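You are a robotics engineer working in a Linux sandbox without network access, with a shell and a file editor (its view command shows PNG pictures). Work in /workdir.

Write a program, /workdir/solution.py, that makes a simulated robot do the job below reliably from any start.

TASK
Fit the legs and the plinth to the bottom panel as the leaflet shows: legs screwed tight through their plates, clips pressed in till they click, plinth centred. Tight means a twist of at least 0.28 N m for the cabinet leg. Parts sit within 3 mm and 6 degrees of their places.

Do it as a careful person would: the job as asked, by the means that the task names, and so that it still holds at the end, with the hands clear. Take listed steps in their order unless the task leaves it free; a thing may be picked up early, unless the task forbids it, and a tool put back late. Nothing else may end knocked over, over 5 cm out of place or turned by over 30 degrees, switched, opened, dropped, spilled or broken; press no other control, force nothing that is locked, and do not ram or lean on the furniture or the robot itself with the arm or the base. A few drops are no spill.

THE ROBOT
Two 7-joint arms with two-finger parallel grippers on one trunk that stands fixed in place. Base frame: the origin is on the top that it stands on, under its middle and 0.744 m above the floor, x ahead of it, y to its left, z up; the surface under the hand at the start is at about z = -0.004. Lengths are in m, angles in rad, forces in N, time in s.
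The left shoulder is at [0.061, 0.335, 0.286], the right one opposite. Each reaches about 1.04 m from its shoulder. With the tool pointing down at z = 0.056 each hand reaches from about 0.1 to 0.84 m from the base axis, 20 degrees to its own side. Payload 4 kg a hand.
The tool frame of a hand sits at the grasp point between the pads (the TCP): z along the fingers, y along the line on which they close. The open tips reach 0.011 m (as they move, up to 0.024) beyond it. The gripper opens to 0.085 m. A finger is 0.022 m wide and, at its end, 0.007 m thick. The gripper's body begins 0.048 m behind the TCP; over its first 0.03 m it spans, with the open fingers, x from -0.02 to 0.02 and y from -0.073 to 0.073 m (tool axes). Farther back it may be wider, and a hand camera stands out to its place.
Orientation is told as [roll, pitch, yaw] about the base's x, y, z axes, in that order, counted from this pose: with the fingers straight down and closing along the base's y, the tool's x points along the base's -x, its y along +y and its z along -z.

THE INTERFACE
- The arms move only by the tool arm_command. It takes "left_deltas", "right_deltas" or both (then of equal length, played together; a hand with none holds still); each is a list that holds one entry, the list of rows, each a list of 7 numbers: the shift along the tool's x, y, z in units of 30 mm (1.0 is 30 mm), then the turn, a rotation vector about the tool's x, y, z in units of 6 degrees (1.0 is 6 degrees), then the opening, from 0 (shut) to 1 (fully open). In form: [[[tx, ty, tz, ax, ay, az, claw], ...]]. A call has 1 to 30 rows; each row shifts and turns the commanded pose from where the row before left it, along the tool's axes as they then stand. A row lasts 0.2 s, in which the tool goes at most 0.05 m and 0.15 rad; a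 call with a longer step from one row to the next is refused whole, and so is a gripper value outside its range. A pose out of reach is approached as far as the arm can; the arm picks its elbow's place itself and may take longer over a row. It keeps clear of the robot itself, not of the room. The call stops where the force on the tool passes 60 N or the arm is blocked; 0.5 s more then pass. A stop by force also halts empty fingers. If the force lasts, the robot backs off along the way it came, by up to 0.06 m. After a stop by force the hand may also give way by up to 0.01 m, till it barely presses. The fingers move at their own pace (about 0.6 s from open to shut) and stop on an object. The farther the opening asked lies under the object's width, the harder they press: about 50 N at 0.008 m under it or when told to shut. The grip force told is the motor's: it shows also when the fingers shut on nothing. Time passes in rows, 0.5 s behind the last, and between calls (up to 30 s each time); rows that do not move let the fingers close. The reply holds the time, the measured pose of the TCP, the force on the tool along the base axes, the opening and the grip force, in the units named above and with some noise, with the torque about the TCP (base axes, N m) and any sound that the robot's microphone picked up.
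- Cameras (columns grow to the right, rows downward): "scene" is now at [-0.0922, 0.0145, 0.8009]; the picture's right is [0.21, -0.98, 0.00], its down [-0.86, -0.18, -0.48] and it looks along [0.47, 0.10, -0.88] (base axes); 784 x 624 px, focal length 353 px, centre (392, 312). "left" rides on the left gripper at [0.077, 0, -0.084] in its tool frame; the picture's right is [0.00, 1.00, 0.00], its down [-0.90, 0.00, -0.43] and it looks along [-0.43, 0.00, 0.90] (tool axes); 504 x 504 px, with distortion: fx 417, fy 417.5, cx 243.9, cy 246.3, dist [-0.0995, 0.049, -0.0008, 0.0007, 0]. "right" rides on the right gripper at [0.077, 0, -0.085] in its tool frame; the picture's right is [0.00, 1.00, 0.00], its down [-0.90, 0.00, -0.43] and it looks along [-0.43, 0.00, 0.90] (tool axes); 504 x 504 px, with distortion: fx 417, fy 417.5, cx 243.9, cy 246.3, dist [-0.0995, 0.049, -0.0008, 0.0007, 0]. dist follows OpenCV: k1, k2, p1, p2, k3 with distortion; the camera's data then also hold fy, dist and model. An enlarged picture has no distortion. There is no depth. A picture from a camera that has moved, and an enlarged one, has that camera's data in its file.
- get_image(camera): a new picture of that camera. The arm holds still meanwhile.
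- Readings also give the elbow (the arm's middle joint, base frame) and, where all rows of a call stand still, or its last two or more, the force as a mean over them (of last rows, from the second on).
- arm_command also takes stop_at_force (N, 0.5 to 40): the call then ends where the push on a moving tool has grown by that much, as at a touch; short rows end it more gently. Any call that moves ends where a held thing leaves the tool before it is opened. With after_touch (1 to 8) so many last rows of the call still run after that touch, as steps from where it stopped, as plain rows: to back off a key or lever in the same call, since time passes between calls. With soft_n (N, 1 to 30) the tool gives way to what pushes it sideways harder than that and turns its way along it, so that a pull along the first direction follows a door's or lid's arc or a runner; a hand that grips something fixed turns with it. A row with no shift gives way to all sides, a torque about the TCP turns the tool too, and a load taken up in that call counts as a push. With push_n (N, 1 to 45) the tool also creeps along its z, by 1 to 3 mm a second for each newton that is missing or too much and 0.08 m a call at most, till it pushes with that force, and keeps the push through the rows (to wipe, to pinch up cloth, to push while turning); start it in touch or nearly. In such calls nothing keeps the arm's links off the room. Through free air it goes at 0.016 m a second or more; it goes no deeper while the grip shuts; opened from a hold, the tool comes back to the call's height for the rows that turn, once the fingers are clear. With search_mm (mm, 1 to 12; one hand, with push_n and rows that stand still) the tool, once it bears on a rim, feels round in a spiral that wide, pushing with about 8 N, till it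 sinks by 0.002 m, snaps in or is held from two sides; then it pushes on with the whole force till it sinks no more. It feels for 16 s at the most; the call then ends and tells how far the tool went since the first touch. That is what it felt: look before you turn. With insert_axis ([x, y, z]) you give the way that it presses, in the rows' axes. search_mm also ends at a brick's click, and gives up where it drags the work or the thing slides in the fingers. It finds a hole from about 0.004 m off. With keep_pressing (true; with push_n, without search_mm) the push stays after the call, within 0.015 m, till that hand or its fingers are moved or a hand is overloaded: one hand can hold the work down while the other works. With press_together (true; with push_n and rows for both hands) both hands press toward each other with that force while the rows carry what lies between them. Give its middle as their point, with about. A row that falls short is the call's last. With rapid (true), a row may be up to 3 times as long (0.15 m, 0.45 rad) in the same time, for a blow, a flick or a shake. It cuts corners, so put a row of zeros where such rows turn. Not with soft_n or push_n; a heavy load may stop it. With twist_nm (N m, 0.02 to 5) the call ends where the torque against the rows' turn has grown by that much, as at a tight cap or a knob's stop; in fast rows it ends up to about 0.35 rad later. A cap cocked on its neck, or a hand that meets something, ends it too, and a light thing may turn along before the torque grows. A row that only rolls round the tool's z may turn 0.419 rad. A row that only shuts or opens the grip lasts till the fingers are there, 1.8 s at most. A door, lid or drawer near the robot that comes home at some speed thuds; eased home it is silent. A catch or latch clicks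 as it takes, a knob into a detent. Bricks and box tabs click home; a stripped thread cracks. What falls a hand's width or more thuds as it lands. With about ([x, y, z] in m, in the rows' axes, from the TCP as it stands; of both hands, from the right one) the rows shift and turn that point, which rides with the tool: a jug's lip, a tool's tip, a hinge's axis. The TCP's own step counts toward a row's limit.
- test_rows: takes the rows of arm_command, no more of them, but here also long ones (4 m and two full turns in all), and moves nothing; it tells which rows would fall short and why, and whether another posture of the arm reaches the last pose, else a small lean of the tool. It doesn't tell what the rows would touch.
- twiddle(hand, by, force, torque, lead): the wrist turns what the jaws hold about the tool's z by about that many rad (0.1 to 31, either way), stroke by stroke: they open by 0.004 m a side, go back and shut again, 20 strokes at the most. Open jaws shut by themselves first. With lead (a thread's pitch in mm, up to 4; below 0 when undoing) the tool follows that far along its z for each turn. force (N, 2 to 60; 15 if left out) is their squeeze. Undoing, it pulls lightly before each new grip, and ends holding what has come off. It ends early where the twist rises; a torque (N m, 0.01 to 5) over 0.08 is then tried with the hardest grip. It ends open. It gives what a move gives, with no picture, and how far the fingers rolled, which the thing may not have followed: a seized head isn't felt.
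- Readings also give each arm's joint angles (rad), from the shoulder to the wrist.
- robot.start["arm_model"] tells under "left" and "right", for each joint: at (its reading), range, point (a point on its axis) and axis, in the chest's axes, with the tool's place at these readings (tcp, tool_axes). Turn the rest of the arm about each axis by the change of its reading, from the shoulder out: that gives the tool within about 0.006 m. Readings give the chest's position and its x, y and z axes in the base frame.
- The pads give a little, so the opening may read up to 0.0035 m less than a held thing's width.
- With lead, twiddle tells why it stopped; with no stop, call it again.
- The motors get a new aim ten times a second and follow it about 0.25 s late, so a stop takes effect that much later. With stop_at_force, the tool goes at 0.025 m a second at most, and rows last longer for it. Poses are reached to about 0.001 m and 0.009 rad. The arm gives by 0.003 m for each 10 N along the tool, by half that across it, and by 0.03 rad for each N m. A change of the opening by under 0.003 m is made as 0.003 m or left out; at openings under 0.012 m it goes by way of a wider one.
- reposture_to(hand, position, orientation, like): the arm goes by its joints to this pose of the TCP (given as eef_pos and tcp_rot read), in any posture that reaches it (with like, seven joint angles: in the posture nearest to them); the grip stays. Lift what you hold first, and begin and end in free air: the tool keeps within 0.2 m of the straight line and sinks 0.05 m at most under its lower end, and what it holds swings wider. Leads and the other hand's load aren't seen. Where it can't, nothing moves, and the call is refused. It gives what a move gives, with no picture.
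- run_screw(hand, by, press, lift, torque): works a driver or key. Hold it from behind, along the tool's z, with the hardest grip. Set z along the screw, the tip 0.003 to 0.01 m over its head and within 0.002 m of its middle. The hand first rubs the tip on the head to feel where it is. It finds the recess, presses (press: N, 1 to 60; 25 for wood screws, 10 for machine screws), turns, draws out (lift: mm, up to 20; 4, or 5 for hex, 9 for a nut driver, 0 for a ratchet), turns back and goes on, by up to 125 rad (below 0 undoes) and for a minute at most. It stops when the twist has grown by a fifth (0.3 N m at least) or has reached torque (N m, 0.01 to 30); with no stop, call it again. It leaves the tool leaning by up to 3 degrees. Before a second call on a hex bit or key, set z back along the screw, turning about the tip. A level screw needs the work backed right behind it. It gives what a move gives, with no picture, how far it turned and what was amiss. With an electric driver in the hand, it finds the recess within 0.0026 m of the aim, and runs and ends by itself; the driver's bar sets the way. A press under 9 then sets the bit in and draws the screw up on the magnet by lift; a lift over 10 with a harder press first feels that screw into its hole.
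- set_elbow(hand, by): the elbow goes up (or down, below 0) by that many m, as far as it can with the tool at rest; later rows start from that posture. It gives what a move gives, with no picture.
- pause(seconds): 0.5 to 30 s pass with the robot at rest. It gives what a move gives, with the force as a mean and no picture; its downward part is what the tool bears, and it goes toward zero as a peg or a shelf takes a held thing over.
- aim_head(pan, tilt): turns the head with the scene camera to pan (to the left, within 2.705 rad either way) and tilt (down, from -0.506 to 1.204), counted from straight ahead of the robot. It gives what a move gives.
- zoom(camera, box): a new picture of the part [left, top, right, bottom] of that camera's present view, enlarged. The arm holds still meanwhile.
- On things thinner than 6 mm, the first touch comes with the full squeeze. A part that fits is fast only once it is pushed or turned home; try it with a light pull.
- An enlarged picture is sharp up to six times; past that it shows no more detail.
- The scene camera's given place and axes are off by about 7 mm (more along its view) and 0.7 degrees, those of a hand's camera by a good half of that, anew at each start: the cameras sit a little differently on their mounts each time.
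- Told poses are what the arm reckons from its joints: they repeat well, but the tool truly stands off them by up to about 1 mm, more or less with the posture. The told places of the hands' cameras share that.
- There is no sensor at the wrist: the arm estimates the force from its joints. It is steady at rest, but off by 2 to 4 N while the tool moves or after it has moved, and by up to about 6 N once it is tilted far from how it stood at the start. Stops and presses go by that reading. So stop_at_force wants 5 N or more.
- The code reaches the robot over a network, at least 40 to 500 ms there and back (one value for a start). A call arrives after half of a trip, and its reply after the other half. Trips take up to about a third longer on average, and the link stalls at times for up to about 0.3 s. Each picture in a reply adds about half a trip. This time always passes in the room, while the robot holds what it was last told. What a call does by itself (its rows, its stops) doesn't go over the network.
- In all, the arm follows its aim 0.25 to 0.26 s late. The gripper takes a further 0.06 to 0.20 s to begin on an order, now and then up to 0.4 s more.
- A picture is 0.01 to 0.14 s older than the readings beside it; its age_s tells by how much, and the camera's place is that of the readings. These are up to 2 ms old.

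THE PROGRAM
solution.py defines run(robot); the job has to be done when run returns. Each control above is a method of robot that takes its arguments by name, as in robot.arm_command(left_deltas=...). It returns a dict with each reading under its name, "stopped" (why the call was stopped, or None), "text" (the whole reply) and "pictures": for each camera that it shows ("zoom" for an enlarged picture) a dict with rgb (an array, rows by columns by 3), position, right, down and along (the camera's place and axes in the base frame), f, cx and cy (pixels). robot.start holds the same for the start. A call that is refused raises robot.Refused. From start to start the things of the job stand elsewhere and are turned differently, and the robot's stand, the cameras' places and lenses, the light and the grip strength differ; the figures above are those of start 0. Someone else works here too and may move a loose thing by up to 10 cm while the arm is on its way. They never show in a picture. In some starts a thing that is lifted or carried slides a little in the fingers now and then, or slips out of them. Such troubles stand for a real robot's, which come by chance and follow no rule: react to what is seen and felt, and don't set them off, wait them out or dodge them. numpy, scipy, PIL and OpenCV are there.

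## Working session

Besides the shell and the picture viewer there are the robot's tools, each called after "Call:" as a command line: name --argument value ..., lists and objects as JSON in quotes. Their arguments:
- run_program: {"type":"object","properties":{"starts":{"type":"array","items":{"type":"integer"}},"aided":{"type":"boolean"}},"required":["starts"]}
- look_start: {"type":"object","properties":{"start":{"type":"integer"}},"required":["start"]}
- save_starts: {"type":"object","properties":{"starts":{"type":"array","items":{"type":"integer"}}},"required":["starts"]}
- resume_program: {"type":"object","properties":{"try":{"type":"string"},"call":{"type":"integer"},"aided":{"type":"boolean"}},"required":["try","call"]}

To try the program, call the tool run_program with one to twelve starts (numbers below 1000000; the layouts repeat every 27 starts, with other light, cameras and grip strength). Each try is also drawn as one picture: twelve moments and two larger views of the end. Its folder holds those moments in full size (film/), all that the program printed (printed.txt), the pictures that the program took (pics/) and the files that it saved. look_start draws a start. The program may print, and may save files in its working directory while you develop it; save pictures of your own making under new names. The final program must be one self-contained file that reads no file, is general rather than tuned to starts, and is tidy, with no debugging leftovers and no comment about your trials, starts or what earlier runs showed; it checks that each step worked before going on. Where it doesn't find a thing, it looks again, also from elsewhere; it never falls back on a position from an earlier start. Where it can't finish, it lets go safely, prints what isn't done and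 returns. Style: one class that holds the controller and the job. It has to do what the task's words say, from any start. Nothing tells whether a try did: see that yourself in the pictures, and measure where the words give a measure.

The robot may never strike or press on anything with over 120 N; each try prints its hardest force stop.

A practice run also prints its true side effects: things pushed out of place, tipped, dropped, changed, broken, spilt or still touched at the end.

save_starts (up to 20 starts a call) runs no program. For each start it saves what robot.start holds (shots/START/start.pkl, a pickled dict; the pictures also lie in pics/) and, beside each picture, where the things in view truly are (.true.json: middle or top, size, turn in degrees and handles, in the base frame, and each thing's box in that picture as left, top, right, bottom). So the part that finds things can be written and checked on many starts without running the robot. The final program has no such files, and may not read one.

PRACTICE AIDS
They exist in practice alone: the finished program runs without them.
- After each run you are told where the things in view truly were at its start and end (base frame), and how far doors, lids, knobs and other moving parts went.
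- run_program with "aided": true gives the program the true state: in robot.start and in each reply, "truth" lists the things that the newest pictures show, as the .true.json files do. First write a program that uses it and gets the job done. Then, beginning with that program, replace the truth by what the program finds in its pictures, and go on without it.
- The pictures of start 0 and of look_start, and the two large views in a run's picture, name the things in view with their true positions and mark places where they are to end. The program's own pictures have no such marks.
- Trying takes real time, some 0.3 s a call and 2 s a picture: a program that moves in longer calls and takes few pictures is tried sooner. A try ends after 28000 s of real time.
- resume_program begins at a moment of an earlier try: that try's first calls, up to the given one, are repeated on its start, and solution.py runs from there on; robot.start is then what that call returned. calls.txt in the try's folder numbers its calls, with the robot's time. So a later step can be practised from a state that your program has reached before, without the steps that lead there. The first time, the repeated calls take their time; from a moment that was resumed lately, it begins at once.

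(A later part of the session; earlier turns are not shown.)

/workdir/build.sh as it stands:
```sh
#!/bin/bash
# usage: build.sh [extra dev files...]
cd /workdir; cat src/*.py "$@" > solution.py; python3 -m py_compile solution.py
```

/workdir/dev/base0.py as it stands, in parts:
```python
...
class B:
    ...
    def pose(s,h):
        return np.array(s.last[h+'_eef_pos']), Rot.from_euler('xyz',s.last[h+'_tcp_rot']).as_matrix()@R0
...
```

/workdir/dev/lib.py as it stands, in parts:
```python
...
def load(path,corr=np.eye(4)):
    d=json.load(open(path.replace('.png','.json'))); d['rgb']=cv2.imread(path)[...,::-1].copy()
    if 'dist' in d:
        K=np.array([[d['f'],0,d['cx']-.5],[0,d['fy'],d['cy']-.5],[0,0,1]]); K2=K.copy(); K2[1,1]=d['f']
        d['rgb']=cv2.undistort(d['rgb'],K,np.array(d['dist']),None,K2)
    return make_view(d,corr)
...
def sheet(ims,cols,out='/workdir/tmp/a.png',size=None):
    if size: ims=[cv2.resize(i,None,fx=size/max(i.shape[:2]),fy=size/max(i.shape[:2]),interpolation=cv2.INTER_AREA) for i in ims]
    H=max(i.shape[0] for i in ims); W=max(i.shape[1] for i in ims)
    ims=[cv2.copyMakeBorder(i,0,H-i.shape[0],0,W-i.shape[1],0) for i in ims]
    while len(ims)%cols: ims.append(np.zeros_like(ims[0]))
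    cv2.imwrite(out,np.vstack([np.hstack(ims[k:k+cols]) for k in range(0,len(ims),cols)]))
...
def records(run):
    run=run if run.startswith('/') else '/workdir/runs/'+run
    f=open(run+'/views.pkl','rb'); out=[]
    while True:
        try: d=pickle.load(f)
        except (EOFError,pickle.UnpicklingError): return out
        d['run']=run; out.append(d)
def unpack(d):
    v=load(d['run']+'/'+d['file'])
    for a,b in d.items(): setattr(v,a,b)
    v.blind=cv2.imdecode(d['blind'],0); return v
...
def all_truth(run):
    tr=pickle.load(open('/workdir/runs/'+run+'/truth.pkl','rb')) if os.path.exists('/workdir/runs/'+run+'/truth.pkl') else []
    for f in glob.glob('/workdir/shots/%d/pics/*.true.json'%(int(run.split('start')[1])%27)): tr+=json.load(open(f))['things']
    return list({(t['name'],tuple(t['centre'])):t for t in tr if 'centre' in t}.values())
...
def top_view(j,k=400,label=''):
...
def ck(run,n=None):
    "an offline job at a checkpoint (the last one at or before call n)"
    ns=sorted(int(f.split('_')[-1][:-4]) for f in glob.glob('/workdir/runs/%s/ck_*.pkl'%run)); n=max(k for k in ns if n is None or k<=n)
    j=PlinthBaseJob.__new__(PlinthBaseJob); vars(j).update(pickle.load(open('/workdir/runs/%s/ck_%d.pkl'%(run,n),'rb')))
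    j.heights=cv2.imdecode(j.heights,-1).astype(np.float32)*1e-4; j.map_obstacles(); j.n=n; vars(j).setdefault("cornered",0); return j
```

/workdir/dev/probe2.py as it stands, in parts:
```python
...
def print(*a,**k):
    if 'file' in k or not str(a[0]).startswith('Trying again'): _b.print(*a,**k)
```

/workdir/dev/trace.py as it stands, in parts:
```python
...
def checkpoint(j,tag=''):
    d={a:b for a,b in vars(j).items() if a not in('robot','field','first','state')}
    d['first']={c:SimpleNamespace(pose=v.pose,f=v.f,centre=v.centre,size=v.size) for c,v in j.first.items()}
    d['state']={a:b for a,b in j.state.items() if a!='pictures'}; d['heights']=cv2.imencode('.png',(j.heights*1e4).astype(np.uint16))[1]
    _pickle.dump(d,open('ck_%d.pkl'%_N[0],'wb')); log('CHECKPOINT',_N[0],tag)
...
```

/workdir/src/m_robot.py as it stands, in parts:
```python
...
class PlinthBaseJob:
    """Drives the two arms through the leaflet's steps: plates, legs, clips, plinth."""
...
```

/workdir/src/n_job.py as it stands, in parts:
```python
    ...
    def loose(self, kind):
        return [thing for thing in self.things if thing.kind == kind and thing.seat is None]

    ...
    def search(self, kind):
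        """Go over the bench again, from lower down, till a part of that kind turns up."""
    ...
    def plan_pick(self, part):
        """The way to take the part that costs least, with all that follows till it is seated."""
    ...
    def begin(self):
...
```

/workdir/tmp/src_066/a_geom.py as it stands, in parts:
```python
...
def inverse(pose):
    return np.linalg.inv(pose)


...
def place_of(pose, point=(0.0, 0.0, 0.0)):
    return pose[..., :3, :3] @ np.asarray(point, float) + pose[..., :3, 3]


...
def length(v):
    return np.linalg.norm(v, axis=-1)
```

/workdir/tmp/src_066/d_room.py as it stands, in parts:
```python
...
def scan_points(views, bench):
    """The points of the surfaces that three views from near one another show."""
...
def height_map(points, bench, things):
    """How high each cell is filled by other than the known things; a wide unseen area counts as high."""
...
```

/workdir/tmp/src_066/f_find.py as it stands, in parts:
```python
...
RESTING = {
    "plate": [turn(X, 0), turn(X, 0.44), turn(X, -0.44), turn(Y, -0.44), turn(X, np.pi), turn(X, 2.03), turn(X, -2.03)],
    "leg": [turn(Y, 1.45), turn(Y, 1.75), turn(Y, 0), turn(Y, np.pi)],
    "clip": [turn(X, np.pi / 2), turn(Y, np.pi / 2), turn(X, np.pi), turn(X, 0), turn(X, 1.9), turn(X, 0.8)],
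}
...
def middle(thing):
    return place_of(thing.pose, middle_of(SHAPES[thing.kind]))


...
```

View /workdir/tmp/a.png

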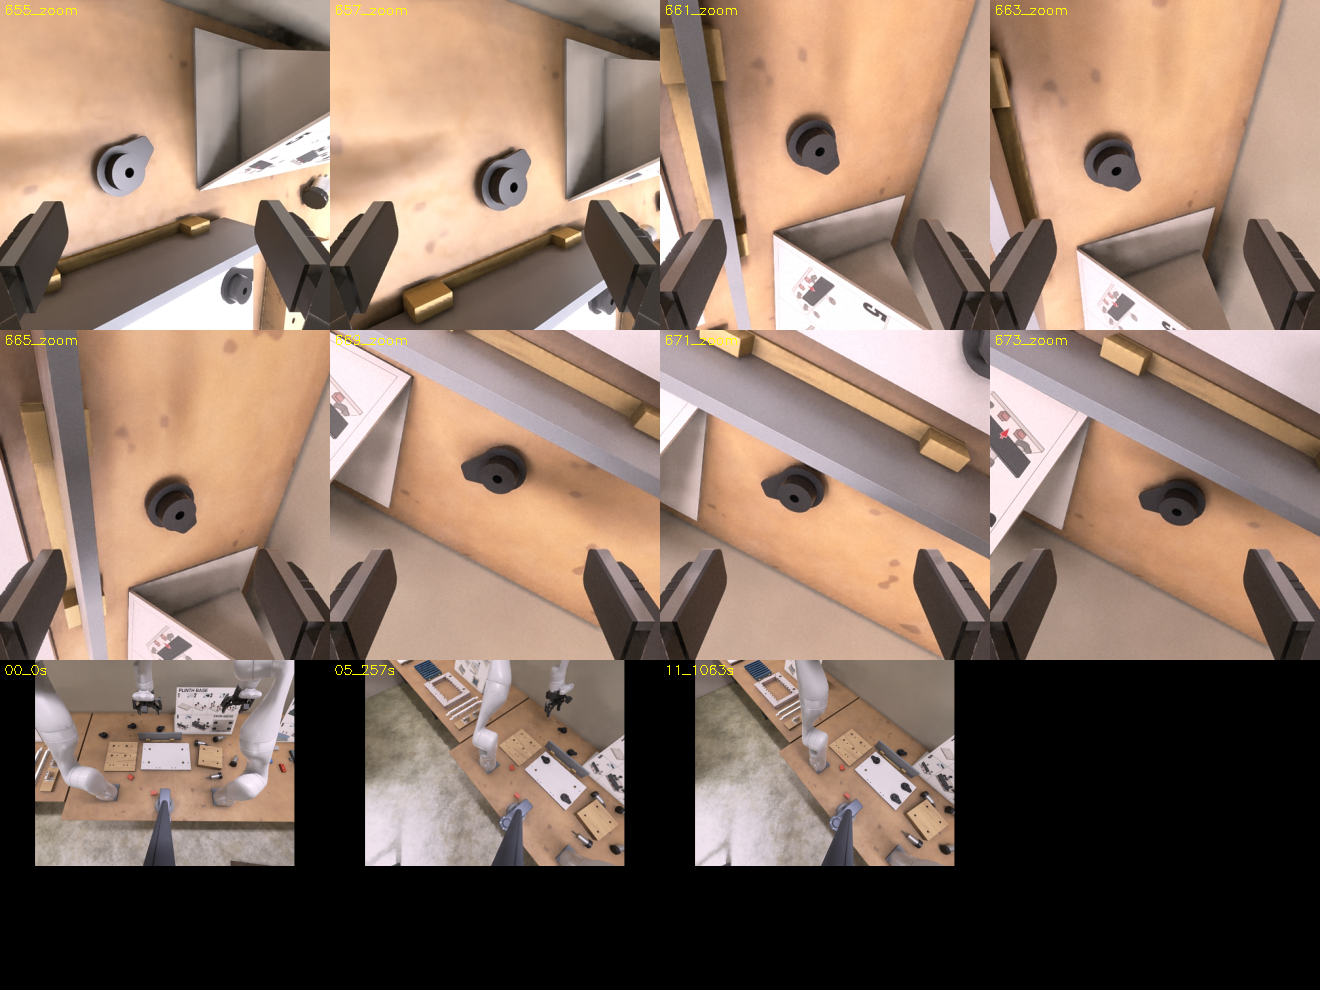

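```bash
cd /workdir && cat src/d_room.py; grep -n "def survey" -B45 -A25 src/m_robot.py; ls -d runs/*_start* | awk -F'start' '{ if ($2%27==3) print }'; cat dev/full.py
```

```text
# ---------------------------------------------------------------- the room

BENCH_DEPTH = 0.8
TALLEST = 0.28
LEAFLET_SLOPE = 1.9
CELL = 0.0025
MAP_CORNER = np.array([-0.5, -1.25])
MAP_SIZE = (680, 1000)
LEVELS = np.array([6, 10, 14, 16, 19, 22, 25, 28, 32, 36, 40, 44, 52, 64, 82, 92, 104, 125, 155, 195, 240, 280]) * 1e-3


def cell_of(points):
    index = np.floor((points[..., :2] - MAP_CORNER) / CELL).astype(int).clip(0, np.subtract(MAP_SIZE, 1))
    return index[..., 0], index[..., 1]


def cells_round(low, high):
    """The slices of the height map that cover a box, and the middles of their cells."""
    (i0, j0), (i1, j1) = cell_of(low), cell_of(high)
    return np.s_[i0:i1 + 1, j0:j1 + 1], (np.moveaxis(np.mgrid[i0:i1 + 1, j0:j1 + 1], 0, -1) + 0.5) * CELL + MAP_CORNER


def stamp(heights, shape, pose):
    """Raise the height map to the top of a shape."""
    for corners, planes in zip(shape.pieces, shape.solids):
        corners, planes = apply(pose, corners), planes @ inverse(pose)
        box, middles = cells_round(corners.min(0), corners.max(0))
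        rate = np.where(np.abs(planes[:, 2]) < 1e-6, 1e-6, planes[:, 2])
        at = -(middles @ planes[:, :2].T + planes[:, 3]) / rate
        top, bottom = at[..., rate > 0].min(-1), at[..., rate < 0].max(-1)
        heights[box] = np.maximum(heights[box], np.where(top >= bottom, top, 0))


def distance_field(heights):
    """For each cell and level, how far (mm) it is to the nearest thing that stands so high."""
    limits = (LEVELS + np.r_[0.003, LEVELS[:-1]]) / 2
    slices = (cv2.distanceTransform((heights < limit).astype(np.uint8), cv2.DIST_L2, 5) for limit in limits)
    return cv2.merge([cv2.convertScaleAbs(cells.clip(0, 100), alpha=CELL * 1e3) for cells in slices])


def field_gap(field, balls):
    """The gap between each ball, its height counted from the bench, and the things in the height map."""
    aside = (field[cell_of(balls)].astype(np.float32) * 1e-3 - CELL / 2).clip(0)
    above = (balls[..., 2:3] - LEVELS).astype(np.float32).clip(0)
    return np.sqrt((aside ** 2 + above ** 2).min(-1)) - balls[..., 3]


def find_bench(views):
    """The bench is a reddish strip: the way toward the wall, and how far along it its two edges lie."""
    cell = 0.006
    xs, ys = np.meshgrid(np.arange(-0.6, 1.3, cell), np.arange(-1.3, 1.3, cell), indexing="ij")
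    ground = np.stack([xs, ys, 0 * xs], -1)
    slope, count = np.zeros(xs.shape + (2,)), np.zeros(xs.shape)
    for view in views:
        pixels = project(view, ground)
        seen = cv2.erode(in_sight(view, pixels).astype(np.uint8), np.ones((7, 7))) > 0
        warmth = cv2.GaussianBlur(sample(cv2.GaussianBlur(view.colour, (0, 0), 1), pixels) @ [0, 1, 0.25], (0, 0), 1)
        slope += np.stack(np.gradient(warmth), -1) * seen[..., None]
        count += seen
    slope /= np.maximum(count, 1)[..., None]
    strong = length(slope) > 0.006
    spots, rising, weight = ground[strong], unit(slope[strong]), np.minimum(length(slope[strong]) / 0.02, 1)
    marks = np.arange(-0.5, 1.0, cell)
    options = []
    for angle in np.radians(np.arange(-80, 80, 0.5)):
        way = np.array([np.cos(angle), np.sin(angle), 0])
        agree = rising @ way[:2]
        votes = np.histogram(spots @ way, marks, weights=weight * np.sign(agree) * (np.abs(agree) > 0.95))[0]
        votes = np.convolve(votes, [1, 2, 3, 2, 1], "same")
        middle = marks[:-1] + cell / 2
        depth = middle[None] - middle[:, None]
        score = np.sqrt(votes.clip(0))[:, None] + np.sqrt((-votes).clip(0))[None]
        score *= (np.abs(depth - BENCH_DEPTH) < 0.035) & (middle[:, None] < 0.05)
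        front, back = np.unravel_index(score.argmax(), score.shape)
        options.append((score.max(), angle, middle[front], middle[back]))
    _, angle, front, back = max(options)
    return SimpleNamespace(way=turn(Z, angle)[:3, 0], along=turn(Z, angle)[:3, 1], front=front, back=back)


def smooth_costs(costs, image):
    """Semi-global matching: each pixel's costs, plus those of the cheapest ways to it along its row and column."""
    total = np.zeros_like(costs)
    for order, step in itertools.product(((0, 1, 2), (1, 0, 2)), (1, -1)):
        lines, sums, shades = (array.transpose(order)[::step] for array in (costs, total, image))
        jumps = (30 + 330 * np.exp(-length(np.diff(shades, axis=0)) / 0.05)).astype(np.int16)[..., None]
        way = lines[0].copy()
        for line, result, jump in zip(lines[1:], sums[1:], jumps):
            way -= way.min(1, keepdims=True)
            near = cv2.erode(way, np.ones((1, 3), np.uint8))
            way = line + np.minimum(np.minimum(way, near + 14), jump)
            result += way
    return total


def stereo_heights(views, levels):
    """For each pixel of the first view, at half size: the level where the views agree best, and if that is sure."""
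    def warp(view, height):
        lens = np.array([[view.f, 0, view.centre[0] - 0.5], [0, view.f, view.centre[1] - 0.5], [0, 0, 2]])
        return lens @ (inverse(view.pose) @ shift(height * Z))[:3, [0, 1, 3]]

    def features(view):
        small = scaled(cv2.GaussianBlur(view.colour, (0, 0), 1.0), 0.5)
        slopes = [cv2.Sobel(small[..., 0], cv2.CV_32F, k, 1 - k, scale=0.25) for k in (1, 0)]
        blind = cv2.dilate(view.blind, np.ones((5, 5)))[::2, ::2] > 0
        layers = ([12 * slope / (np.abs(slope) + 0.025) + 40 * slope for slope in slopes]
                  + [90 * small[..., 1], 50 * small[..., 2]])
        return small, np.where(blind[..., None], np.float32(1e4), cv2.merge(layers))

    (image, first), *others = map(features, views)
    costs, shared = [], []
    for height in levels:
        back = np.linalg.inv(warp(views[0], height))
        apart = np.array([cv2.transform(cv2.absdiff(first, cv2.warpPerspective(
            layers, warp(view, height) @ back, first.shape[1::-1], flags=cv2.INTER_LINEAR | cv2.WARP_INVERSE_MAP,
            borderValue=(1e4,) * 4)), np.ones((1, 4))) for view, (_, layers) in zip(views[1:], others)])
        valid = (apart < 500) & (first[..., 0] < 500)
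        apart = np.where(valid, np.minimum(apart, 36), np.float32(9))
        costs.append(cv2.blur(apart.min(0) + apart.mean(0), (3, 3)).astype(np.int16))
        shared.append(valid.any(0))
    costs = np.stack(costs, -1)
    best = cv2.medianBlur(smooth_costs(costs, image).argmin(2).astype(np.uint8), 3)
    rows, columns = np.indices(best.shape)
    sure = np.array(shared)[best, rows, columns] & shared[0] & (cv2.blur(costs[rows, columns, best], (5, 5)) < 36)
    rough = cv2.morphologyEx(image[..., 0], cv2.MORPH_GRADIENT, np.ones((3, 3))) > 0.12
    rough = cv2.dilate((rough & sure).astype(np.uint8), np.ones((7, 7))) > 0
    sure &= cv2.filterSpeckles(np.where(sure, best.astype(np.int16), -9), -9, 40, 2)[0] >= 0
    return levels[best], sure, rough


def scan_points(views, bench):
    """The points of the surfaces that three views from near one another show."""
    eye = place_of(views[0].pose)[2]
    levels = eye - 1 / np.arange(1 / (eye + 0.022), 1 / max(eye - TALLEST, 0.45 * eye), 0.012 / eye)
    heights, sure, rough = stereo_heights(views, levels)
    pixels = pixel_grid(heights.shape) * 2 + 0.5
    depth = back_project(views[0], pixels, 0) @ bench.way
    sure &= (depth > bench.front + 0.01) & (rough | (depth < bench.back - 0.03))
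    return back_project(views[0], pixels, heights)[sure]


def height_map(points, bench, things):
    """How high each cell is filled by other than the known things; a wide unseen area counts as high."""
    heights = np.full(MAP_SIZE, -1, np.float32)
    np.maximum.at(heights, cell_of(points), np.where(points[:, 2] > 0.024, points[:, 2], 0))
    away, nearest = distance_transform_edt(heights < 0, CELL, return_indices=True)
    heights = cv2.medianBlur(heights[tuple(nearest)], 5)
    modelled = np.zeros_like(heights)
    for thing in things:
        stamp(modelled, SHAPES[thing.kind], shift(0.03 * Z) @ thing.pose)
    heights[heights < cv2.dilate(modelled, np.ones((21, 21)))] = 0
    middles = cells_round(-9 * (X + Y), 9 * (X + Y))[1]
    depth, along = middles @ bench.way[:2], middles @ bench.along[:2]
    _, labels, sizes, _ = cv2.connectedComponentsWithStats((heights > 0).astype(np.uint8))
    heights[sizes[labels, cv2.CC_STAT_AREA] * CELL ** 2 < 0.004] = 0
    seen = heights
    for label in np.unique(labels[(np.abs(seen - 0.09) < 0.02) & (depth > bench.back - 0.22)]):
        # A leaflet leans on toward the wall, also where its top was out of sight.
        face = (labels == label) & (seen > 0.04) & (seen < 0.12)
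        foot = np.median((depth - seen / LEAFLET_SLOPE)[face & (depth < np.percentile(depth[face], 10) + 0.07)])
        first, last = np.percentile(along[face], (0.5, 99.5))
        wedge = (along > first - 0.01) & (along < last + 0.01)
        heights = np.maximum(heights, wedge * (depth - foot + 0.008) * LEAFLET_SLOPE)
    beside_unseen = distance_transform_edt((away < 0.08) | (depth > bench.back - 0.08), CELL) < 0.105
    heights[beside_unseen & (depth > bench.back - 0.3)] = TALLEST
    return (np.maximum(heights, 3 * (away - 0.07)).clip(0, TALLEST) * (depth > bench.front)).astype(np.float32)


def tall_only(heights):
    """The height map without its low patches, which may be heaps of small parts."""
    return heights * (cv2.dilate(heights, np.ones((41, 41))) > 0.07)
388-    def find_wall(self):
389-        views = []
390-        for pan in (-0.9, 0.0, 0.9):
391-            self.call("aim_head", pan=pan, tilt=1.15)
392-            views.append(self.look("scene"))
393-        self.bench = find_bench(views)
394-
395-    def find_viewpoint(self, target, distance):
396-        """The hand and posture that put a camera most nearly over the target, with room to shift about."""
397-        leans = [(0, 0)] + list(itertools.product((0.2, 0.4, 0.65), np.arange(8) * np.pi / 4))
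398-        lean, bearing, roll = np.array([(*pair, r) for pair in leans for r in np.arange(12) * np.pi / 6]).T
399-        cameras = (shift(target) @ turn(Z, bearing) @ turn(Y, lean) @ turn(Z, roll - bearing) @ shift(distance * Z)
400-                   @ turn(X, np.pi - 0.08))
401-        sight = target + np.linspace(0.15, 1, 12)[:, None] * (place_of(cameras) - target)[:, None]
402-        sight = np.concatenate([sight, np.full(sight.shape[:2] + (1,), 0.02)], -1)
403-        fixed = np.vstack([MAST_BALLS] + [column_balls(arm) for arm in self.arm.values()])
404-        hidden = field_gap(self.field, sight[:, 2:] - [0, 0, self.top, 0]).min(1) < 0
405-        hidden |= ball_gap(sight, fixed) < 0
406-        options = []
407-        for hand in HANDS:
408-            paths = cameras[:, None] @ shift(STEREO_STEPS * distance) @ inverse(self.mount[hand])
409-            gap = self.hand_gap(hand_balls(FULL_OPENING), paths.reshape(-1, 4, 4)).reshape(len(paths), -1).min(1)
410-            clear = np.flatnonzero(gap > 0.02)
411-            if len(clear):
412-                postures, cost = self.best_posture(hand, paths[clear])
413-                cost += 2 * lean[clear] + 5 * hidden[clear] + length(target - self.arm[hand].points[0])
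414-                cost += 1.7 * self.effort(hand, postures) + 3 * bool(self.held[hand])
415-                options.append((cost.min(), hand, postures[cost.argmin()]))
416-        cost, hand, posture = min(options, key=lambda option: option[0], default=(np.inf, None, None))
417-        if cost == np.inf:
418-            raise RuntimeError("no camera can be brought over that place")
419-        return hand, posture
420-
421-    def scan(self, target, distance):
422-        hand, posture = self.find_viewpoint(target, distance)
423-        self.go(hand, posture)
424-        if self.opening[hand] < FULL_OPENING and self.held[hand] is None:
425-            self.grip(hand, FULL_OPENING)
426-        camera = self.tool(hand) @ self.mount[hand]
427-        views = [self.look(hand)]
428-        for step in STEREO_STEPS[1:] * distance:
429-            self.glide(hand, camera @ shift(step) @ inverse(self.mount[hand]))
430-            views.append(self.look(hand))
431-        return views
432-
433:    def survey(self, centre, half, distance):
434-        """Scan the bench on either side of a point, each time where the most is still unseen."""
435-        spots = grid(half, 0.35, 0, step=0.025) @ [self.bench.along, self.bench.way, Z]
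436-        spots += (centre @ self.bench.along) * self.bench.along + (self.bench.back - 0.385) * self.bench.way
437-        nearness = np.exp(-(length(spots[:, None] - spots) / (0.4 * distance)) ** 4)
438-        unseen, target = np.ones(len(spots)), centre
439-        while (nearness @ unseen).max() > 80 * distance ** 2:
440-            target = spots[(nearness @ unseen * (1 - 0.3 * length(spots - target))).argmax()]
441-            unseen[length(spots - target) < 0.08] = 0
442-            nearness[length(spots - target) < 0.1] = 0
443-            try:
444-                views = self.scan(target + 0.03 * Z, distance)
445-            except RuntimeError:
446-                continue
447-            unseen[in_sight(views[0], project(views[0], spots), 12)] = 0
448-            yield views
runs/023_start3
runs/031_start30
runs/038_start30
runs/044_start84
runs/047_start111
runs/050_start138
runs/054_start165
runs/061_start138
runs/067_start192
def run(robot):
    j=PlinthBaseJob(robot); j.work(); checkpoint(j,'end'); evaluate(j)
import builtins as _b
def print(*a,**k):
    if 'file' in k or not str(a[0]).startswith('Trying again'): _b.print(*a,**k)
```

```bash
cd /workdir && cat > dev/r68.py <<'E'
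def run(robot):
    j=PlinthBaseJob(robot); j.begin(); checkpoint(j,'begun')
E
./build.sh dev/trace.py dev/r68.py; ls dev | tr '\n' ' ' | cut -c1-1500; grep -l "ck_" dev/t9*.py dev/t8*.py | tail -3
```

```text
at.py base0.py chk.py drop.py e1.py e10.py e2.py e3.py e4.py e40.py e41.py e42.py e43.py e5.py e50.py e6.py e60.py e7.py e8.py e9.py full.py insp.py last.py lib.py lint.py mont.py moved.py ortho0.py plot.py plot2.py plot3.py probe.py probe2.py probe3.py r68.py res.py show.py slim.py sub.py t1.py t10.py t11.py t12.py t13.py t14.py t15.py t16.py t17.py t18.py t19.py t2.py t20.py t21.py t22.py t23.py t24.py t25.py t26.py t27.py t28.py t29.py t3.py t30.py t31.py t32.py t33.py t34.py t35.py t36.py t37.py t38.py t39.py t4.py t40.py t41.py t42.py t43.py t44.py t45.py t46.py t47.py t48.py t49.py t5.py t50.py t51.py t52.py t53.py t6.py t60.py t61.py t62.py t63.py t64.py t7.py t70.py t71.py t72.py t73.py t74.py t75.py t76.py t77.py t8.py t80.py t81.py t82.py t83.py t9.py t90.py t91.py t92.py t93.py t95.py t96.py t97.py trace.py truthmap.py tw.py v.py wrap.py 
```

Call:
run_program --starts '[192,197]' --aided true

```text
start 192: the program ran to its end; ended at 88 s after 62 calls; force stops 0; side effects: none; picture: runs/068_start192/film.png
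truly, at the start (base frame, m): bottom panel middle [0.32, 0.004, 0.002], turned -88.0 degrees; leg plate middle [0.563, 0.269, 0.008], turned 96.0 degrees; leg plate middle [0.549, 0.052, 0.008], turned -51.0 degrees; leg plate middle [0.472, 0.466, 0.008], turned 80.0 degrees; plinth board middle [0.455, 0.051, 0.038], turned -87.0 degrees; cabinet leg middle [0.183, -0.297, 0.011], turned 21.0 degrees; cabinet leg middle [0.308, -0.452, 0.011], turned 55.0 degrees; cabinet leg middle [0.426, -0.243, 0.011], turned -20.0 degrees; cabinet leg middle [0.478, -0.378, 0.011], turned 14.0 degrees; plinth clip middle [0.164, 0.219, 0.003], turned -121.0 degrees; plinth clip middle [0.066, 0.067, 0.003], turned 100.0 degrees; leaflet middle [0.612, -0.258, 0.126], turned -88.0 degrees; plinth rest middle [0.455, 0.051, 0.007], turned -87.0 degrees; leg holder middle [0.317, -0.286, 0.014], turned -98.0 degrees; plate holder middle [0.309, 0.302, 0.001], turned -88.0 degrees; bush plate middle [0.326, -0.623, 0.0], turned -88.0 degrees
truly, at the end (base frame, m): bottom panel middle [0.32, 0.004, 0.002], turned -88.0 degrees; leg plate middle [0.563, 0.269, 0.008], turned 96.0 degrees; leg plate middle [0.549, 0.052, 0.008], turned -51.0 degrees; leg plate middle [0.472, 0.466, 0.008], turned 80.0 degrees; plinth board middle [0.455, 0.051, 0.038], turned -87.0 degrees; cabinet leg middle [0.183, -0.297, 0.011], turned 21.0 degrees; cabinet leg middle [0.308, -0.452, 0.011], turned 55.0 degrees; cabinet leg middle [0.426, -0.243, 0.011], turned -20.0 degrees; cabinet leg middle [0.478, -0.378, 0.011], turned 14.0 degrees; plinth clip middle [0.164, 0.219, 0.003], turned -121.0 degrees; plinth clip middle [0.066, 0.067, 0.003], turned 100.0 degrees; plinth rest middle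 [0.455, 0.051, 0.007], turned -87.0 degrees; plate holder middle [0.309, 0.302, 0.001], turned -88.0 degrees; leg holder middle [0.317, -0.286, 0.014], turned -98.0 degrees

start 197: the program ran to its end; ended at 105 s after 62 calls; force stops 0; side effects: none; picture: runs/068_start197/film.png
truly, at the start (base frame, m): bottom panel middle [0.344, -0.172, 0.007], turned -77.0 degrees; leg plate middle [0.53, 0.233, 0.013], turned 30.0 degrees; leg plate middle [0.075, 0.112, 0.013], turned 128.0 degrees; leg plate middle [0.274, 0.204, 0.019], turned -79.0 degrees; leg plate middle [0.249, 0.32, 0.013], turned 73.0 degrees; plinth board middle [0.467, -0.08, 0.043], turned -79.0 degrees; cabinet leg middle [0.524, -0.133, 0.016], turned 176.0 degrees; cabinet leg middle [0.538, -0.437, 0.016], turned 176.0 degrees; cabinet leg middle [0.304, -0.449, 0.016], turned -135.0 degrees; plinth clip middle [0.069, -0.109, 0.009], turned -57.0 degrees; plinth clip middle [0.445, 0.175, 0.009], turned -179.0 degrees; leg holder middle [0.399, -0.427, 0.019], turned -76.0 degrees; plinth rest middle [0.467, -0.08, 0.012], turned -79.0 degrees; leaflet middle [0.673, -0.355, 0.132], turned -79.0 degrees; plate holder middle [0.284, 0.149, 0.006], turned -79.0 degrees; jig fence middle [0.543, -0.799, 0.006], turned -79.0 degrees
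truly, at the end (base frame, m): bottom panel middle [0.344, -0.172, 0.007], turned -77.0 degrees; leg plate middle [0.53, 0.233, 0.013], turned 30.0 degrees; leg plate middle [0.075, 0.112, 0.013], turned 128.0 degrees; leg plate middle [0.274, 0.204, 0.019], turned -79.0 degrees; leg plate middle [0.249, 0.32, 0.013], turned 73.0 degrees; plinth board middle [0.467, -0.08, 0.043], turned -79.0 degrees; cabinet leg middle [0.524, -0.133, 0.016], turned 176.0 degrees; cabinet leg middle [0.538, -0.437, 0.016], turned 176.0 degrees; cabinet leg middle [0.304, -0.449, 0.016], turned -135.0 degrees; plinth clip middle [0.069, -0.109, 0.009], turned -57.0 degrees; plinth clip middle [0.445, 0.175, 0.009], turned -179.0 degrees; plinth rest middle [0.467, -0.08, 0.012], turned -79.0 degrees; leg holder middle [0.399, -0.427, 0.019], turned -76.0 degrees; plate holder middle [0.284, 0.149, 0.006], turned -79.0 degrees; door hinge middle [0.052, 0.531, 0.026], turned -79.0 degrees; leaflet middle [0.673, -0.355, 0.132], turned -79.0 degrees
```

```bash
cd /workdir && cp tmp/final_066.py solution.py; cat dev/lib.py; cat dev/t92.py | head -30; grep -l "height_map" dev/*.py; ls runs/068_start192
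```

```text
import glob,json,pickle,sys,time,os
_S=''.join(open(_f).read() for _f in sorted(glob.glob('/workdir/src/*.py'))); open('/workdir/tmp/all.py','w').write(_S)
exec(compile(_S,'/workdir/tmp/all.py','exec'))
np.set_printoptions(precision=4,suppress=True,linewidth=170)
def load(path,corr=np.eye(4)):
    d=json.load(open(path.replace('.png','.json'))); d['rgb']=cv2.imread(path)[...,::-1].copy()
    if 'dist' in d:
        K=np.array([[d['f'],0,d['cx']-.5],[0,d['fy'],d['cy']-.5],[0,0,1]]); K2=K.copy(); K2[1,1]=d['f']
        d['rgb']=cv2.undistort(d['rgb'],K,np.array(d['dist']),None,K2)
    return make_view(d,corr)
def draw(view,items,k=1):
    im=cv2.resize(np.ascontiguousarray(view.rgb[...,::-1]),None,fx=k,fy=k,interpolation=cv2.INTER_CUBIC)
    for shape,pose in items:
        idx,px,n,o=drawn_edges(shape,pose,view)
        for p,oo in zip(px,o): cv2.circle(im,tuple(int(v) for v in np.round(((p+.5)*k-.5)*16)),14,(0,255,0) if oo else (255,255,0),-1,cv2.LINE_AA,4)
    return im
def sheet(ims,cols,out='/workdir/tmp/a.png',size=None):
    if size: ims=[cv2.resize(i,None,fx=size/max(i.shape[:2]),fy=size/max(i.shape[:2]),interpolation=cv2.INTER_AREA) for i in ims]
    H=max(i.shape[0] for i in ims); W=max(i.shape[1] for i in ims)
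    ims=[cv2.copyMakeBorder(i,0,H-i.shape[0],0,W-i.shape[1],0) for i in ims]
    while len(ims)%cols: ims.append(np.zeros_like(ims[0]))
    cv2.imwrite(out,np.vstack([np.hstack(ims[k:k+cols]) for k in range(0,len(ims),cols)]))
def show(T): return 'p=%s r=%s'%(np.round(place_of(T)*1e3,2),np.round(np.degrees(turn_of(T)),2))
M0=shift([0.0767,-0.0005,-0.0833]); M0[:3,:3]=np.c_[[0,1,0],unit(np.array([-0.9025,0,-0.4307])),unit(np.array([-0.4307,0,0.9025]))]
def records(run):
    run=run if run.startswith('/') else '/workdir/runs/'+run
    f=open(run+'/views.pkl','rb'); out=[]
    while True:
        try: d=pickle.load(f)
        except (EOFError,pickle.UnpicklingError): return out
        d['run']=run; out.append(d)
def unpack(d):
    v=load(d['run']+'/'+d['file'])
    for a,b in d.items(): setattr(v,a,b)
    v.blind=cv2.imdecode(d['blind'],0); return v
def offline(d):
    "a job object in the state of a recorded view"
    s=int(d['run'].split('start')[-1])%27
    j=PlinthBaseJob(SimpleNamespace(start=pickle.load(open(f'/workdir/shots/{s}/start.pkl','rb'))))
    j.state.update(d['state']); j.bench=d['bench']; j.top=d['top']; j.mount=d['mount']; j.told_mount=d['told']
    j.things=[SimpleNamespace(**p) for p in d['parts']]; j.held={h:(SimpleNamespace(**x) if x else None) for h,x in d['held'].items()}
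    return j
KIND={'bottom panel':'panel','leg plate':'plate','cabinet leg':'leg','plinth clip':'clip','plinth board':'plinth'}
def centre_of(kind): c=SHAPES[kind].corners; return (c.min(0)+c.max(0))/2
def upright_truth(t): k=KIND[t['name']]; return shift(t['centre'])@turn(Z,np.radians(t['yaw']))@shift(-centre_of(k))
DATA=sorted([os.path.basename(r) for r in glob.glob('/workdir/runs/01[012]_start*') if not r.endswith(('010_start0','011_start23'))],key=lambda r:int(r.split('start')[1]))
def scans_of(run):
    R=records(run)[9:]; S=[[unpack(d) for d in R[i:i+3]] for i in range(0,len(R)-2,3)]
    return [s for s in S if s[0].pose[2,3]>0.36],[s for s in S if s[0].pose[2,3]<=0.36],R[0]['bench'],all_truth(run)
def map_image(H,bench,u,truth=(),k=330):
    g=np.moveaxis(np.mgrid[0:int(0.8*k),0:int(1.5*k)],0,-1)/k
    P=(bench.back-g[...,:1])*bench.way+(u+0.75-g[...,1:])*bench.along
    im=cv2.applyColorMap((np.sqrt(H[cell_of(P)].clip(0)/0.28)*255).astype(np.uint8),cv2.COLORMAP_TURBO)
    for t in truth:
        c=np.array(t['centre'])
        if KIND.get(t['name']) in('plate','leg','clip'): cv2.circle(im,(int((u+0.75-c@bench.along)*k),int((bench.back-c@bench.way)*k)),3,(255,255,255),1)
    return im
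def all_truth(run):
    tr=pickle.load(open('/workdir/runs/'+run+'/truth.pkl','rb')) if os.path.exists('/workdir/runs/'+run+'/truth.pkl') else []
    for f in glob.glob('/workdir/shots/%d/pics/*.true.json'%(int(run.split('start')[1])%27)): tr+=json.load(open(f))['things']
    return list({(t['name'],tuple(t['centre'])):t for t in tr if 'centre' in t}.values())
def world(run,seated=('plate','leg')):
    "an offline job with the recorded stock, the given kinds already in their seats"
    import copy
    if '_W' not in globals(): globals()['_W']=pickle.load(open('/workdir/tmp/worlds.pkl','rb'))
    j=offline(records(run)[9]); j.things,j.heights,j.top=copy.deepcopy(_W[run]); j.panel=j.things[0]
    j.top=[x for x in all_truth(run) if x['name']=='bottom panel'][0]['foot_top_z'][0]; j.panel.pose[2,3]=j.top+0.016
    for kind in RESTING:
        for p in sorted(j.loose(kind),key=lambda p:-p.merit)[len(SEATS[kind]):]: j.forget(p)
    for p in j.things:
        if p.kind in RESTING:
            if p.kind=='leg': p.pose=rolled_level(p.pose)
            sunk=j.top-apply(p.pose,SHAPES[p.kind].corners)[:,2].min(); p.pose=shift(sunk*(sunk>-0.006)*Z)@p.pose
    for kind in seated:
        for p,s in zip(j.loose(kind),SEATS[kind]): p.seat=s; p.fast=True
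    j.move_panel(j.panel.pose); return j
def top_view(j,k=400,label=''):
    H=j.heights.copy()
    for p in j.things: stamp(H,SHAPES[p.kind],shift(-j.top*Z)@p.pose)
    b=j.bench; u=place_of(j.panel.pose)@b.along
    im=map_image(H,b,u,(),k); at=lambda c:(int((u+0.75-c@b.along)*k),int((b.back-c@b.way)*k))
    for a in j.arm.values(): cv2.circle(im,at(a.points[0]),int(0.05*k),(255,255,255),-1)
    cv2.circle(im,at(0*X),int(0.05*k),(128,128,128),-1)
    for c in apply(j.panel.pose,CLIP_SEATS): cv2.circle(im,at(c),4,(0,0,255),-1)
    for p in j.loose('clip'): cv2.arrowedLine(im,at(middle(p)),at(middle(p)+0.06*p.pose[:3,2]),(0,0,255),2,tipLength=0.3)
    cv2.putText(im,label,(4,20),0,0.7,(255,255,255),2); return im
def why_not(j,hand,tool,width,play):
    near=length(place_of(tool,-0.31*Z)-j.arm[hand].points[1])
    if tool[2,2]>-0.3 or abs(tool[2,1])>0.53: return ' '
    balls=np.vstack([hand_balls(width+2*play),hand_balls(width)[PAD_BALLS]]); balls[:,3]+=0.004*(balls[:,3]>0.01)
    B=carried_balls(balls,tool[None])
    if field_gap(j.field,B-[0,0,j.top,0]).min()<0: return 't'
    if ball_gap(B,MAST_BALLS)[0]<0: return 'm'
    if j.room_gap(B)[0]<0: return '_' if (B[0,:,2]-B[0,:,3]).min()<j.top+0.001 else 'w'
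    if j.hand_gap(balls,tool[None])[0]<0: return 'c'
    if near>0.73: return 'f'
    if near<0.23: return 'n'
    path=np.stack([lifted(tool,HOVER),tool])[None]
    c=j.best_posture(hand,path)[1][0]
    if c<np.inf: return str(min(int(c),9))
    a,room=solve_posture(j.arm[hand],np.repeat(path[0],5,0),np.tile(SWINGS,2)); room=room.reshape(2,5).min(0)
    if room.max()<0.03: return 'j'
    return 'a'
def ck(run,n=None):
    "an offline job at a checkpoint (the last one at or before call n)"
    ns=sorted(int(f.split('_')[-1][:-4]) for f in glob.glob('/workdir/runs/%s/ck_*.pkl'%run)); n=max(k for k in ns if n is None or k<=n)
    j=PlinthBaseJob.__new__(PlinthBaseJob); vars(j).update(pickle.load(open('/workdir/runs/%s/ck_%d.pkl'%(run,n),'rb')))
    j.heights=cv2.imdecode(j.heights,-1).astype(np.float32)*1e-4; j.map_obstacles(); j.n=n; vars(j).setdefault("cornered",0); return j
import re,sys,numpy as np
for run in sys.argv[1:]:
    out=[]
    for blk in open(run+'/trace.txt').read().split('> tighten')[1:]:
        L=blk.split('CHECKPOINT')[0].split('\n'); strokes=[]; cur=None; prev=0
        for l in L:
            m=re.search(r' T \[[^,]*, [^,]*, ([^\]]*)\] w ([\d.]+) ([\d.]+)',l)
            if not m: continue
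            tz,w,g=map(float,m.groups())
            if g<20: cur=None; prev=tz
            elif 'twist_nm' in l:
                if cur is None: cur=[]; strokes.append(cur); bias=prev
            elif cur is not None: cur.append(tz-bias)
        peak=res=0; done=None; total=0
        for s in strokes:
            tw=[0]*8
            for x in s:
                tw=[*tw[1:],x]; peak=max(peak,np.mean(tw)); res+=np.mean(tw)>0.3
                if done is None and peak>max(0.88-0.015*res,0.42): done='%.2f@%d'%(peak,res)
        if strokes: out.append('%s(%d%s)'%(done,res,'X' if 'left the tool' in blk.split('CHECKPOINT')[0] else ''))
    print(run,*out)
dev/t10.py
dev/t21.py
dev/t42.py
dev/t9.py
calls.txt
ck_62.pkl
film
film.png
pics
printed.txt
solution.py
trace.txt
views.pkl
```

```bash
cd /workdir && cat > dev/t98.py <<'E'
exec(open('/workdir/dev/lib.py').read())
def log(*a): print(*a)
ims=[]
for r in ('068_start192','061_start138','068_start197','062_start170'):
    j=ck(r,70); ims.append(top_view(j,430,r))
    print(r,j.bench.back,j.bench.way)
    if '192' in r:
        p=min(j.loose('plate'),key=lambda p:length(middle(p)-[.549,.052,0]))
        try: j.plan_pick(p)
        except RuntimeError as e: print(e)
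sheet(ims,2)
E
python3 dev/t98.py
```

```text
068_start192 0.7330000000000011 [0.9997 0.0262 0.    ]
pick plan right 0.2 of 0.2 w34 [0. 0. 0.] p=[-1.86 -3.23 32.62] r=[  15.69    9.06 -119.2 ]
061_start138 0.6970000000000011 [0.9994 0.0349 0.    ]
068_start197 0.7090000000000011 [0.9833 0.1822 0.    ]
062_start170 0.7150000000000011 [0.9833 0.1822 0.    ]
```

View /workdir/tmp/a.png

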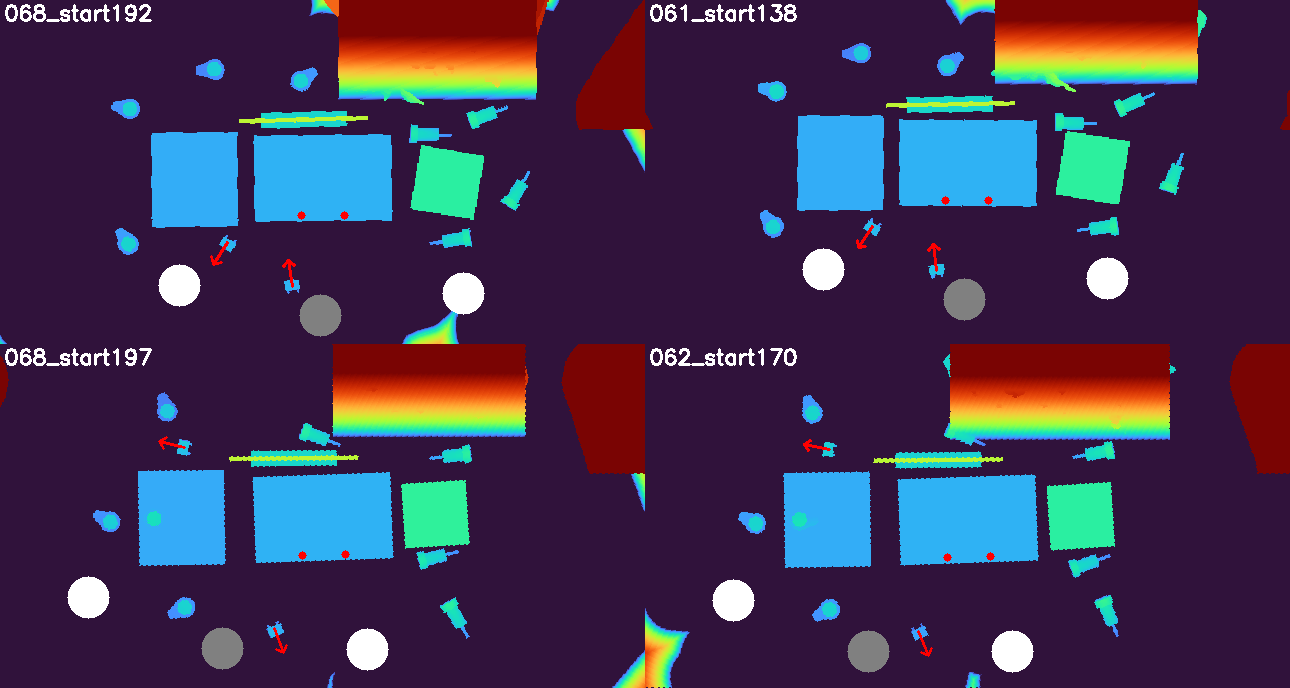

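```bash
cd /workdir && grep -n "def look(" -A32 src/m_robot.py; cat > dev/t99.py <<'E'
exec(open('/workdir/dev/lib.py').read())
import re
def log(*a): print(*a)
def redo(run,like):
    j=ck(like); R=records(like)
    fs=sorted(glob.glob('/workdir/runs/%s/pics/*_zoom.png'%run),key=lambda f:int(re.search(r'/(\d+)_zoom',f).group(1)))
    V=[]
    for d,f in zip(R,fs):
        if d['why']!='scan': continue
        told=load(d['run']+'/'+d['file']); v=load(f)
        print(np.round(length(place_of(told.pose-v.pose))*1e3),end=' ')
        v.pose=v.pose@inverse(told.pose)@d['pose']; v.blind=cv2.imdecode(d['blind'],0); V.append(v)
    S=[V[i:i+3] for i in range(0,len(V)-3,3)]
    P=np.vstack([scan_points(s,j.bench) for s in S])-j.top*Z
    return j,P
if __name__=='__main__':
    ims=[];D={}
    for a,b in(('067_start192','068_start192'),('067_start197','068_start197')):
        j,P=redo(a,b); D[a]=(b,P)
        for things in ([t for t in j.things if t.kind not in RESTING],j.things):
            j.heights=height_map(P,j.bench,things); ims.append(top_view(j,430,a))
    pickle.dump(D,open('/workdir/tmp/p67.pkl','wb'))
    sheet(ims,2)
E
python3 dev/t99.py
```

```text
341:    def look(self, camera, points=None):
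342-        """A picture, enlarged round the points if there are any, with what the robot hides marked blind."""
343-        size = self.first[camera].size
344-        low, high = np.zeros(2), size
345-        if points is not None:
346-            lens = SimpleNamespace(pose=self.tool(camera) @ self.mount[camera], f=0.98 * self.first[camera].f,
347-                                   centre=self.first[camera].centre)
348-            pixels = project(lens, points).clip(0, size)
349-            side = min(max(np.ptp(pixels, axis=0).max() + 30, 110), size.min())
350-            low = ((pixels.min(0) + pixels.max(0) - side) / 2).clip(0, size - side)
351-            high = low + side
352-        picture = self.call("zoom", camera=camera, box=[int(v) for v in (*low, *high)])["pictures"]["zoom"]
353-        if camera == "scene":
354-            view = make_view(picture)
355-        else:
356-            view = make_view(picture, inverse(self.told_mount[camera]) @ self.mount[camera])
357-            view.tool = view.pose @ inverse(self.mount[camera])
358-            for corners in finger_blocks(self.gap(camera)):
359-                hide(view, apply(view.tool, corners))
360-        balls, eye = self.robot_balls(camera), place_of(view.pose)
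361-        farthest = np.inf if points is None else length(points - eye).max()
362-        hide_balls(view, balls[length(balls[:, :3] - eye) - balls[:, 3] < farthest])
363-        return view
364-
365-    def calibrate(self, hand):
366-        """Find how the hand's camera truly sits, from where it sees the finger pads."""
367-        self.grip(hand, 0.06)
368-        pads, tool = make_pads(self.gap(hand)), self.tool(hand)
369-        view = self.look(hand)
370-        view.blind[:] = 0
371-        index, _, normals, _ = drawn_edges(pads, view.tool, view)
372-        shifts = grid(0.012, 0.012, 0.016, step=0.0012) @ view.pose[:3, :3].T
373-        scores = score_shifts(edge_maps(scaled(view.colour, 0.4)), 0.4, view, apply(view.tool, pads.edge[index]),
1.0 1.0 2.0 24.0 24.0 26.0 1.0 0.0 1.0 1.0 1.0 1.0 1.0 1.0 2.0 352.0 312.0 254.0 334.0 442.0 325.0 1.0 0.0 1.0 1.0 0.0 1.0 0.0 1.0 2.0 0.0 1.0 2.0 1.0 1.0 1.0 2.0 2.0 3.0 1.0 0.0 3.0 
```

View /workdir/tmp/a.png

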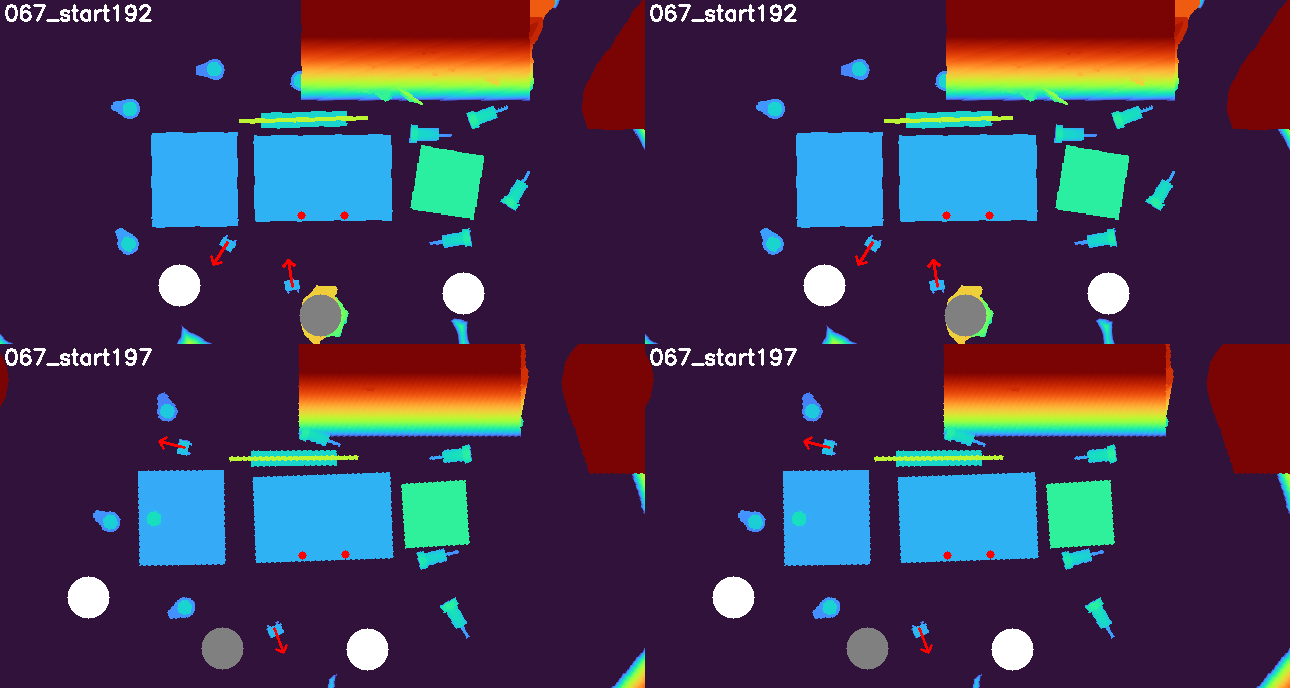

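```bash
cd /workdir && cat > dev/t100.py <<'E'
"collect survey points of recorded runs"
exec(open('/workdir/dev/lib.py').read())
k=int(sys.argv[1]); D={}
runs=sorted(os.path.basename(os.path.dirname(f)) for f in glob.glob('/workdir/runs/0[456]*/views.pkl'))[::-1]
for r in runs[:70][k::2]:
    try:
        ns=sorted(int(f.split('_')[-1][:-4]) for f in glob.glob('/workdir/runs/%s/ck_*.pkl'%r)); n=[x for x in ns if x>0][0]
        if n>120: continue
        j=ck(r,n); V=[unpack(d) for d in records(r) if d['why']=='scan' and not d['parts']]
        P=np.vstack([scan_points(V[i:i+3],j.bench) for i in range(0,len(V)-2,3)])-j.top*Z
        D[r]=(n,P.astype(np.float32))
    except Exception as e: print(r,repr(e))
pickle.dump(D,open('/workdir/tmp/pts%d.pkl'%k,'wb')); print(len(D))
E
(OMP_NUM_THREADS=1 timeout 400 python3 dev/t100.py 0 & OMP_NUM_THREADS=1 timeout 400 python3 dev/t100.py 1; wait)
cat > dev/t101.py <<'E'
exec(open('/workdir/dev/lib.py').read())
import inspect
src=open('/workdir/src/d_room.py').read(); src=src[src.index('def height_map'):src.index('    seen = heights')].replace('height_map','raw_map')+'    return heights\n'; exec(src)
ims=[]
for a,(b,P) in pickle.load(open('/workdir/tmp/p67.pkl','rb')).items():
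    j=ck(b); j.heights=raw_map(P,j.bench,j.things); ims.append(top_view(j,430,a))
D={**pickle.load(open('/workdir/tmp/pts0.pkl','rb')),**pickle.load(open('/workdir/tmp/pts1.pkl','rb'))}
for r in ('062_start170','065_start182','061_start166','062_start173'):
    n,P=D[r]; j=ck(r,n); j.heights=raw_map(P,j.bench,j.things); ims.append(top_view(j,430,r))
print([t for t in all_truth('062_start170') if t['name']=='leaflet'])
sheet(ims,2)
E
python3 dev/t101.py
```

```text
35
35
[{'name': 'leaflet', 'centre': [0.673, -0.355, 0.132], 'size': [0.42, 0.193, 0.265], 'yaw': -79.0, 'tilt': 0, 'foot_top_z': [-0.001, 0.265], 'box': [-22, 308, 121, 440]}]
```

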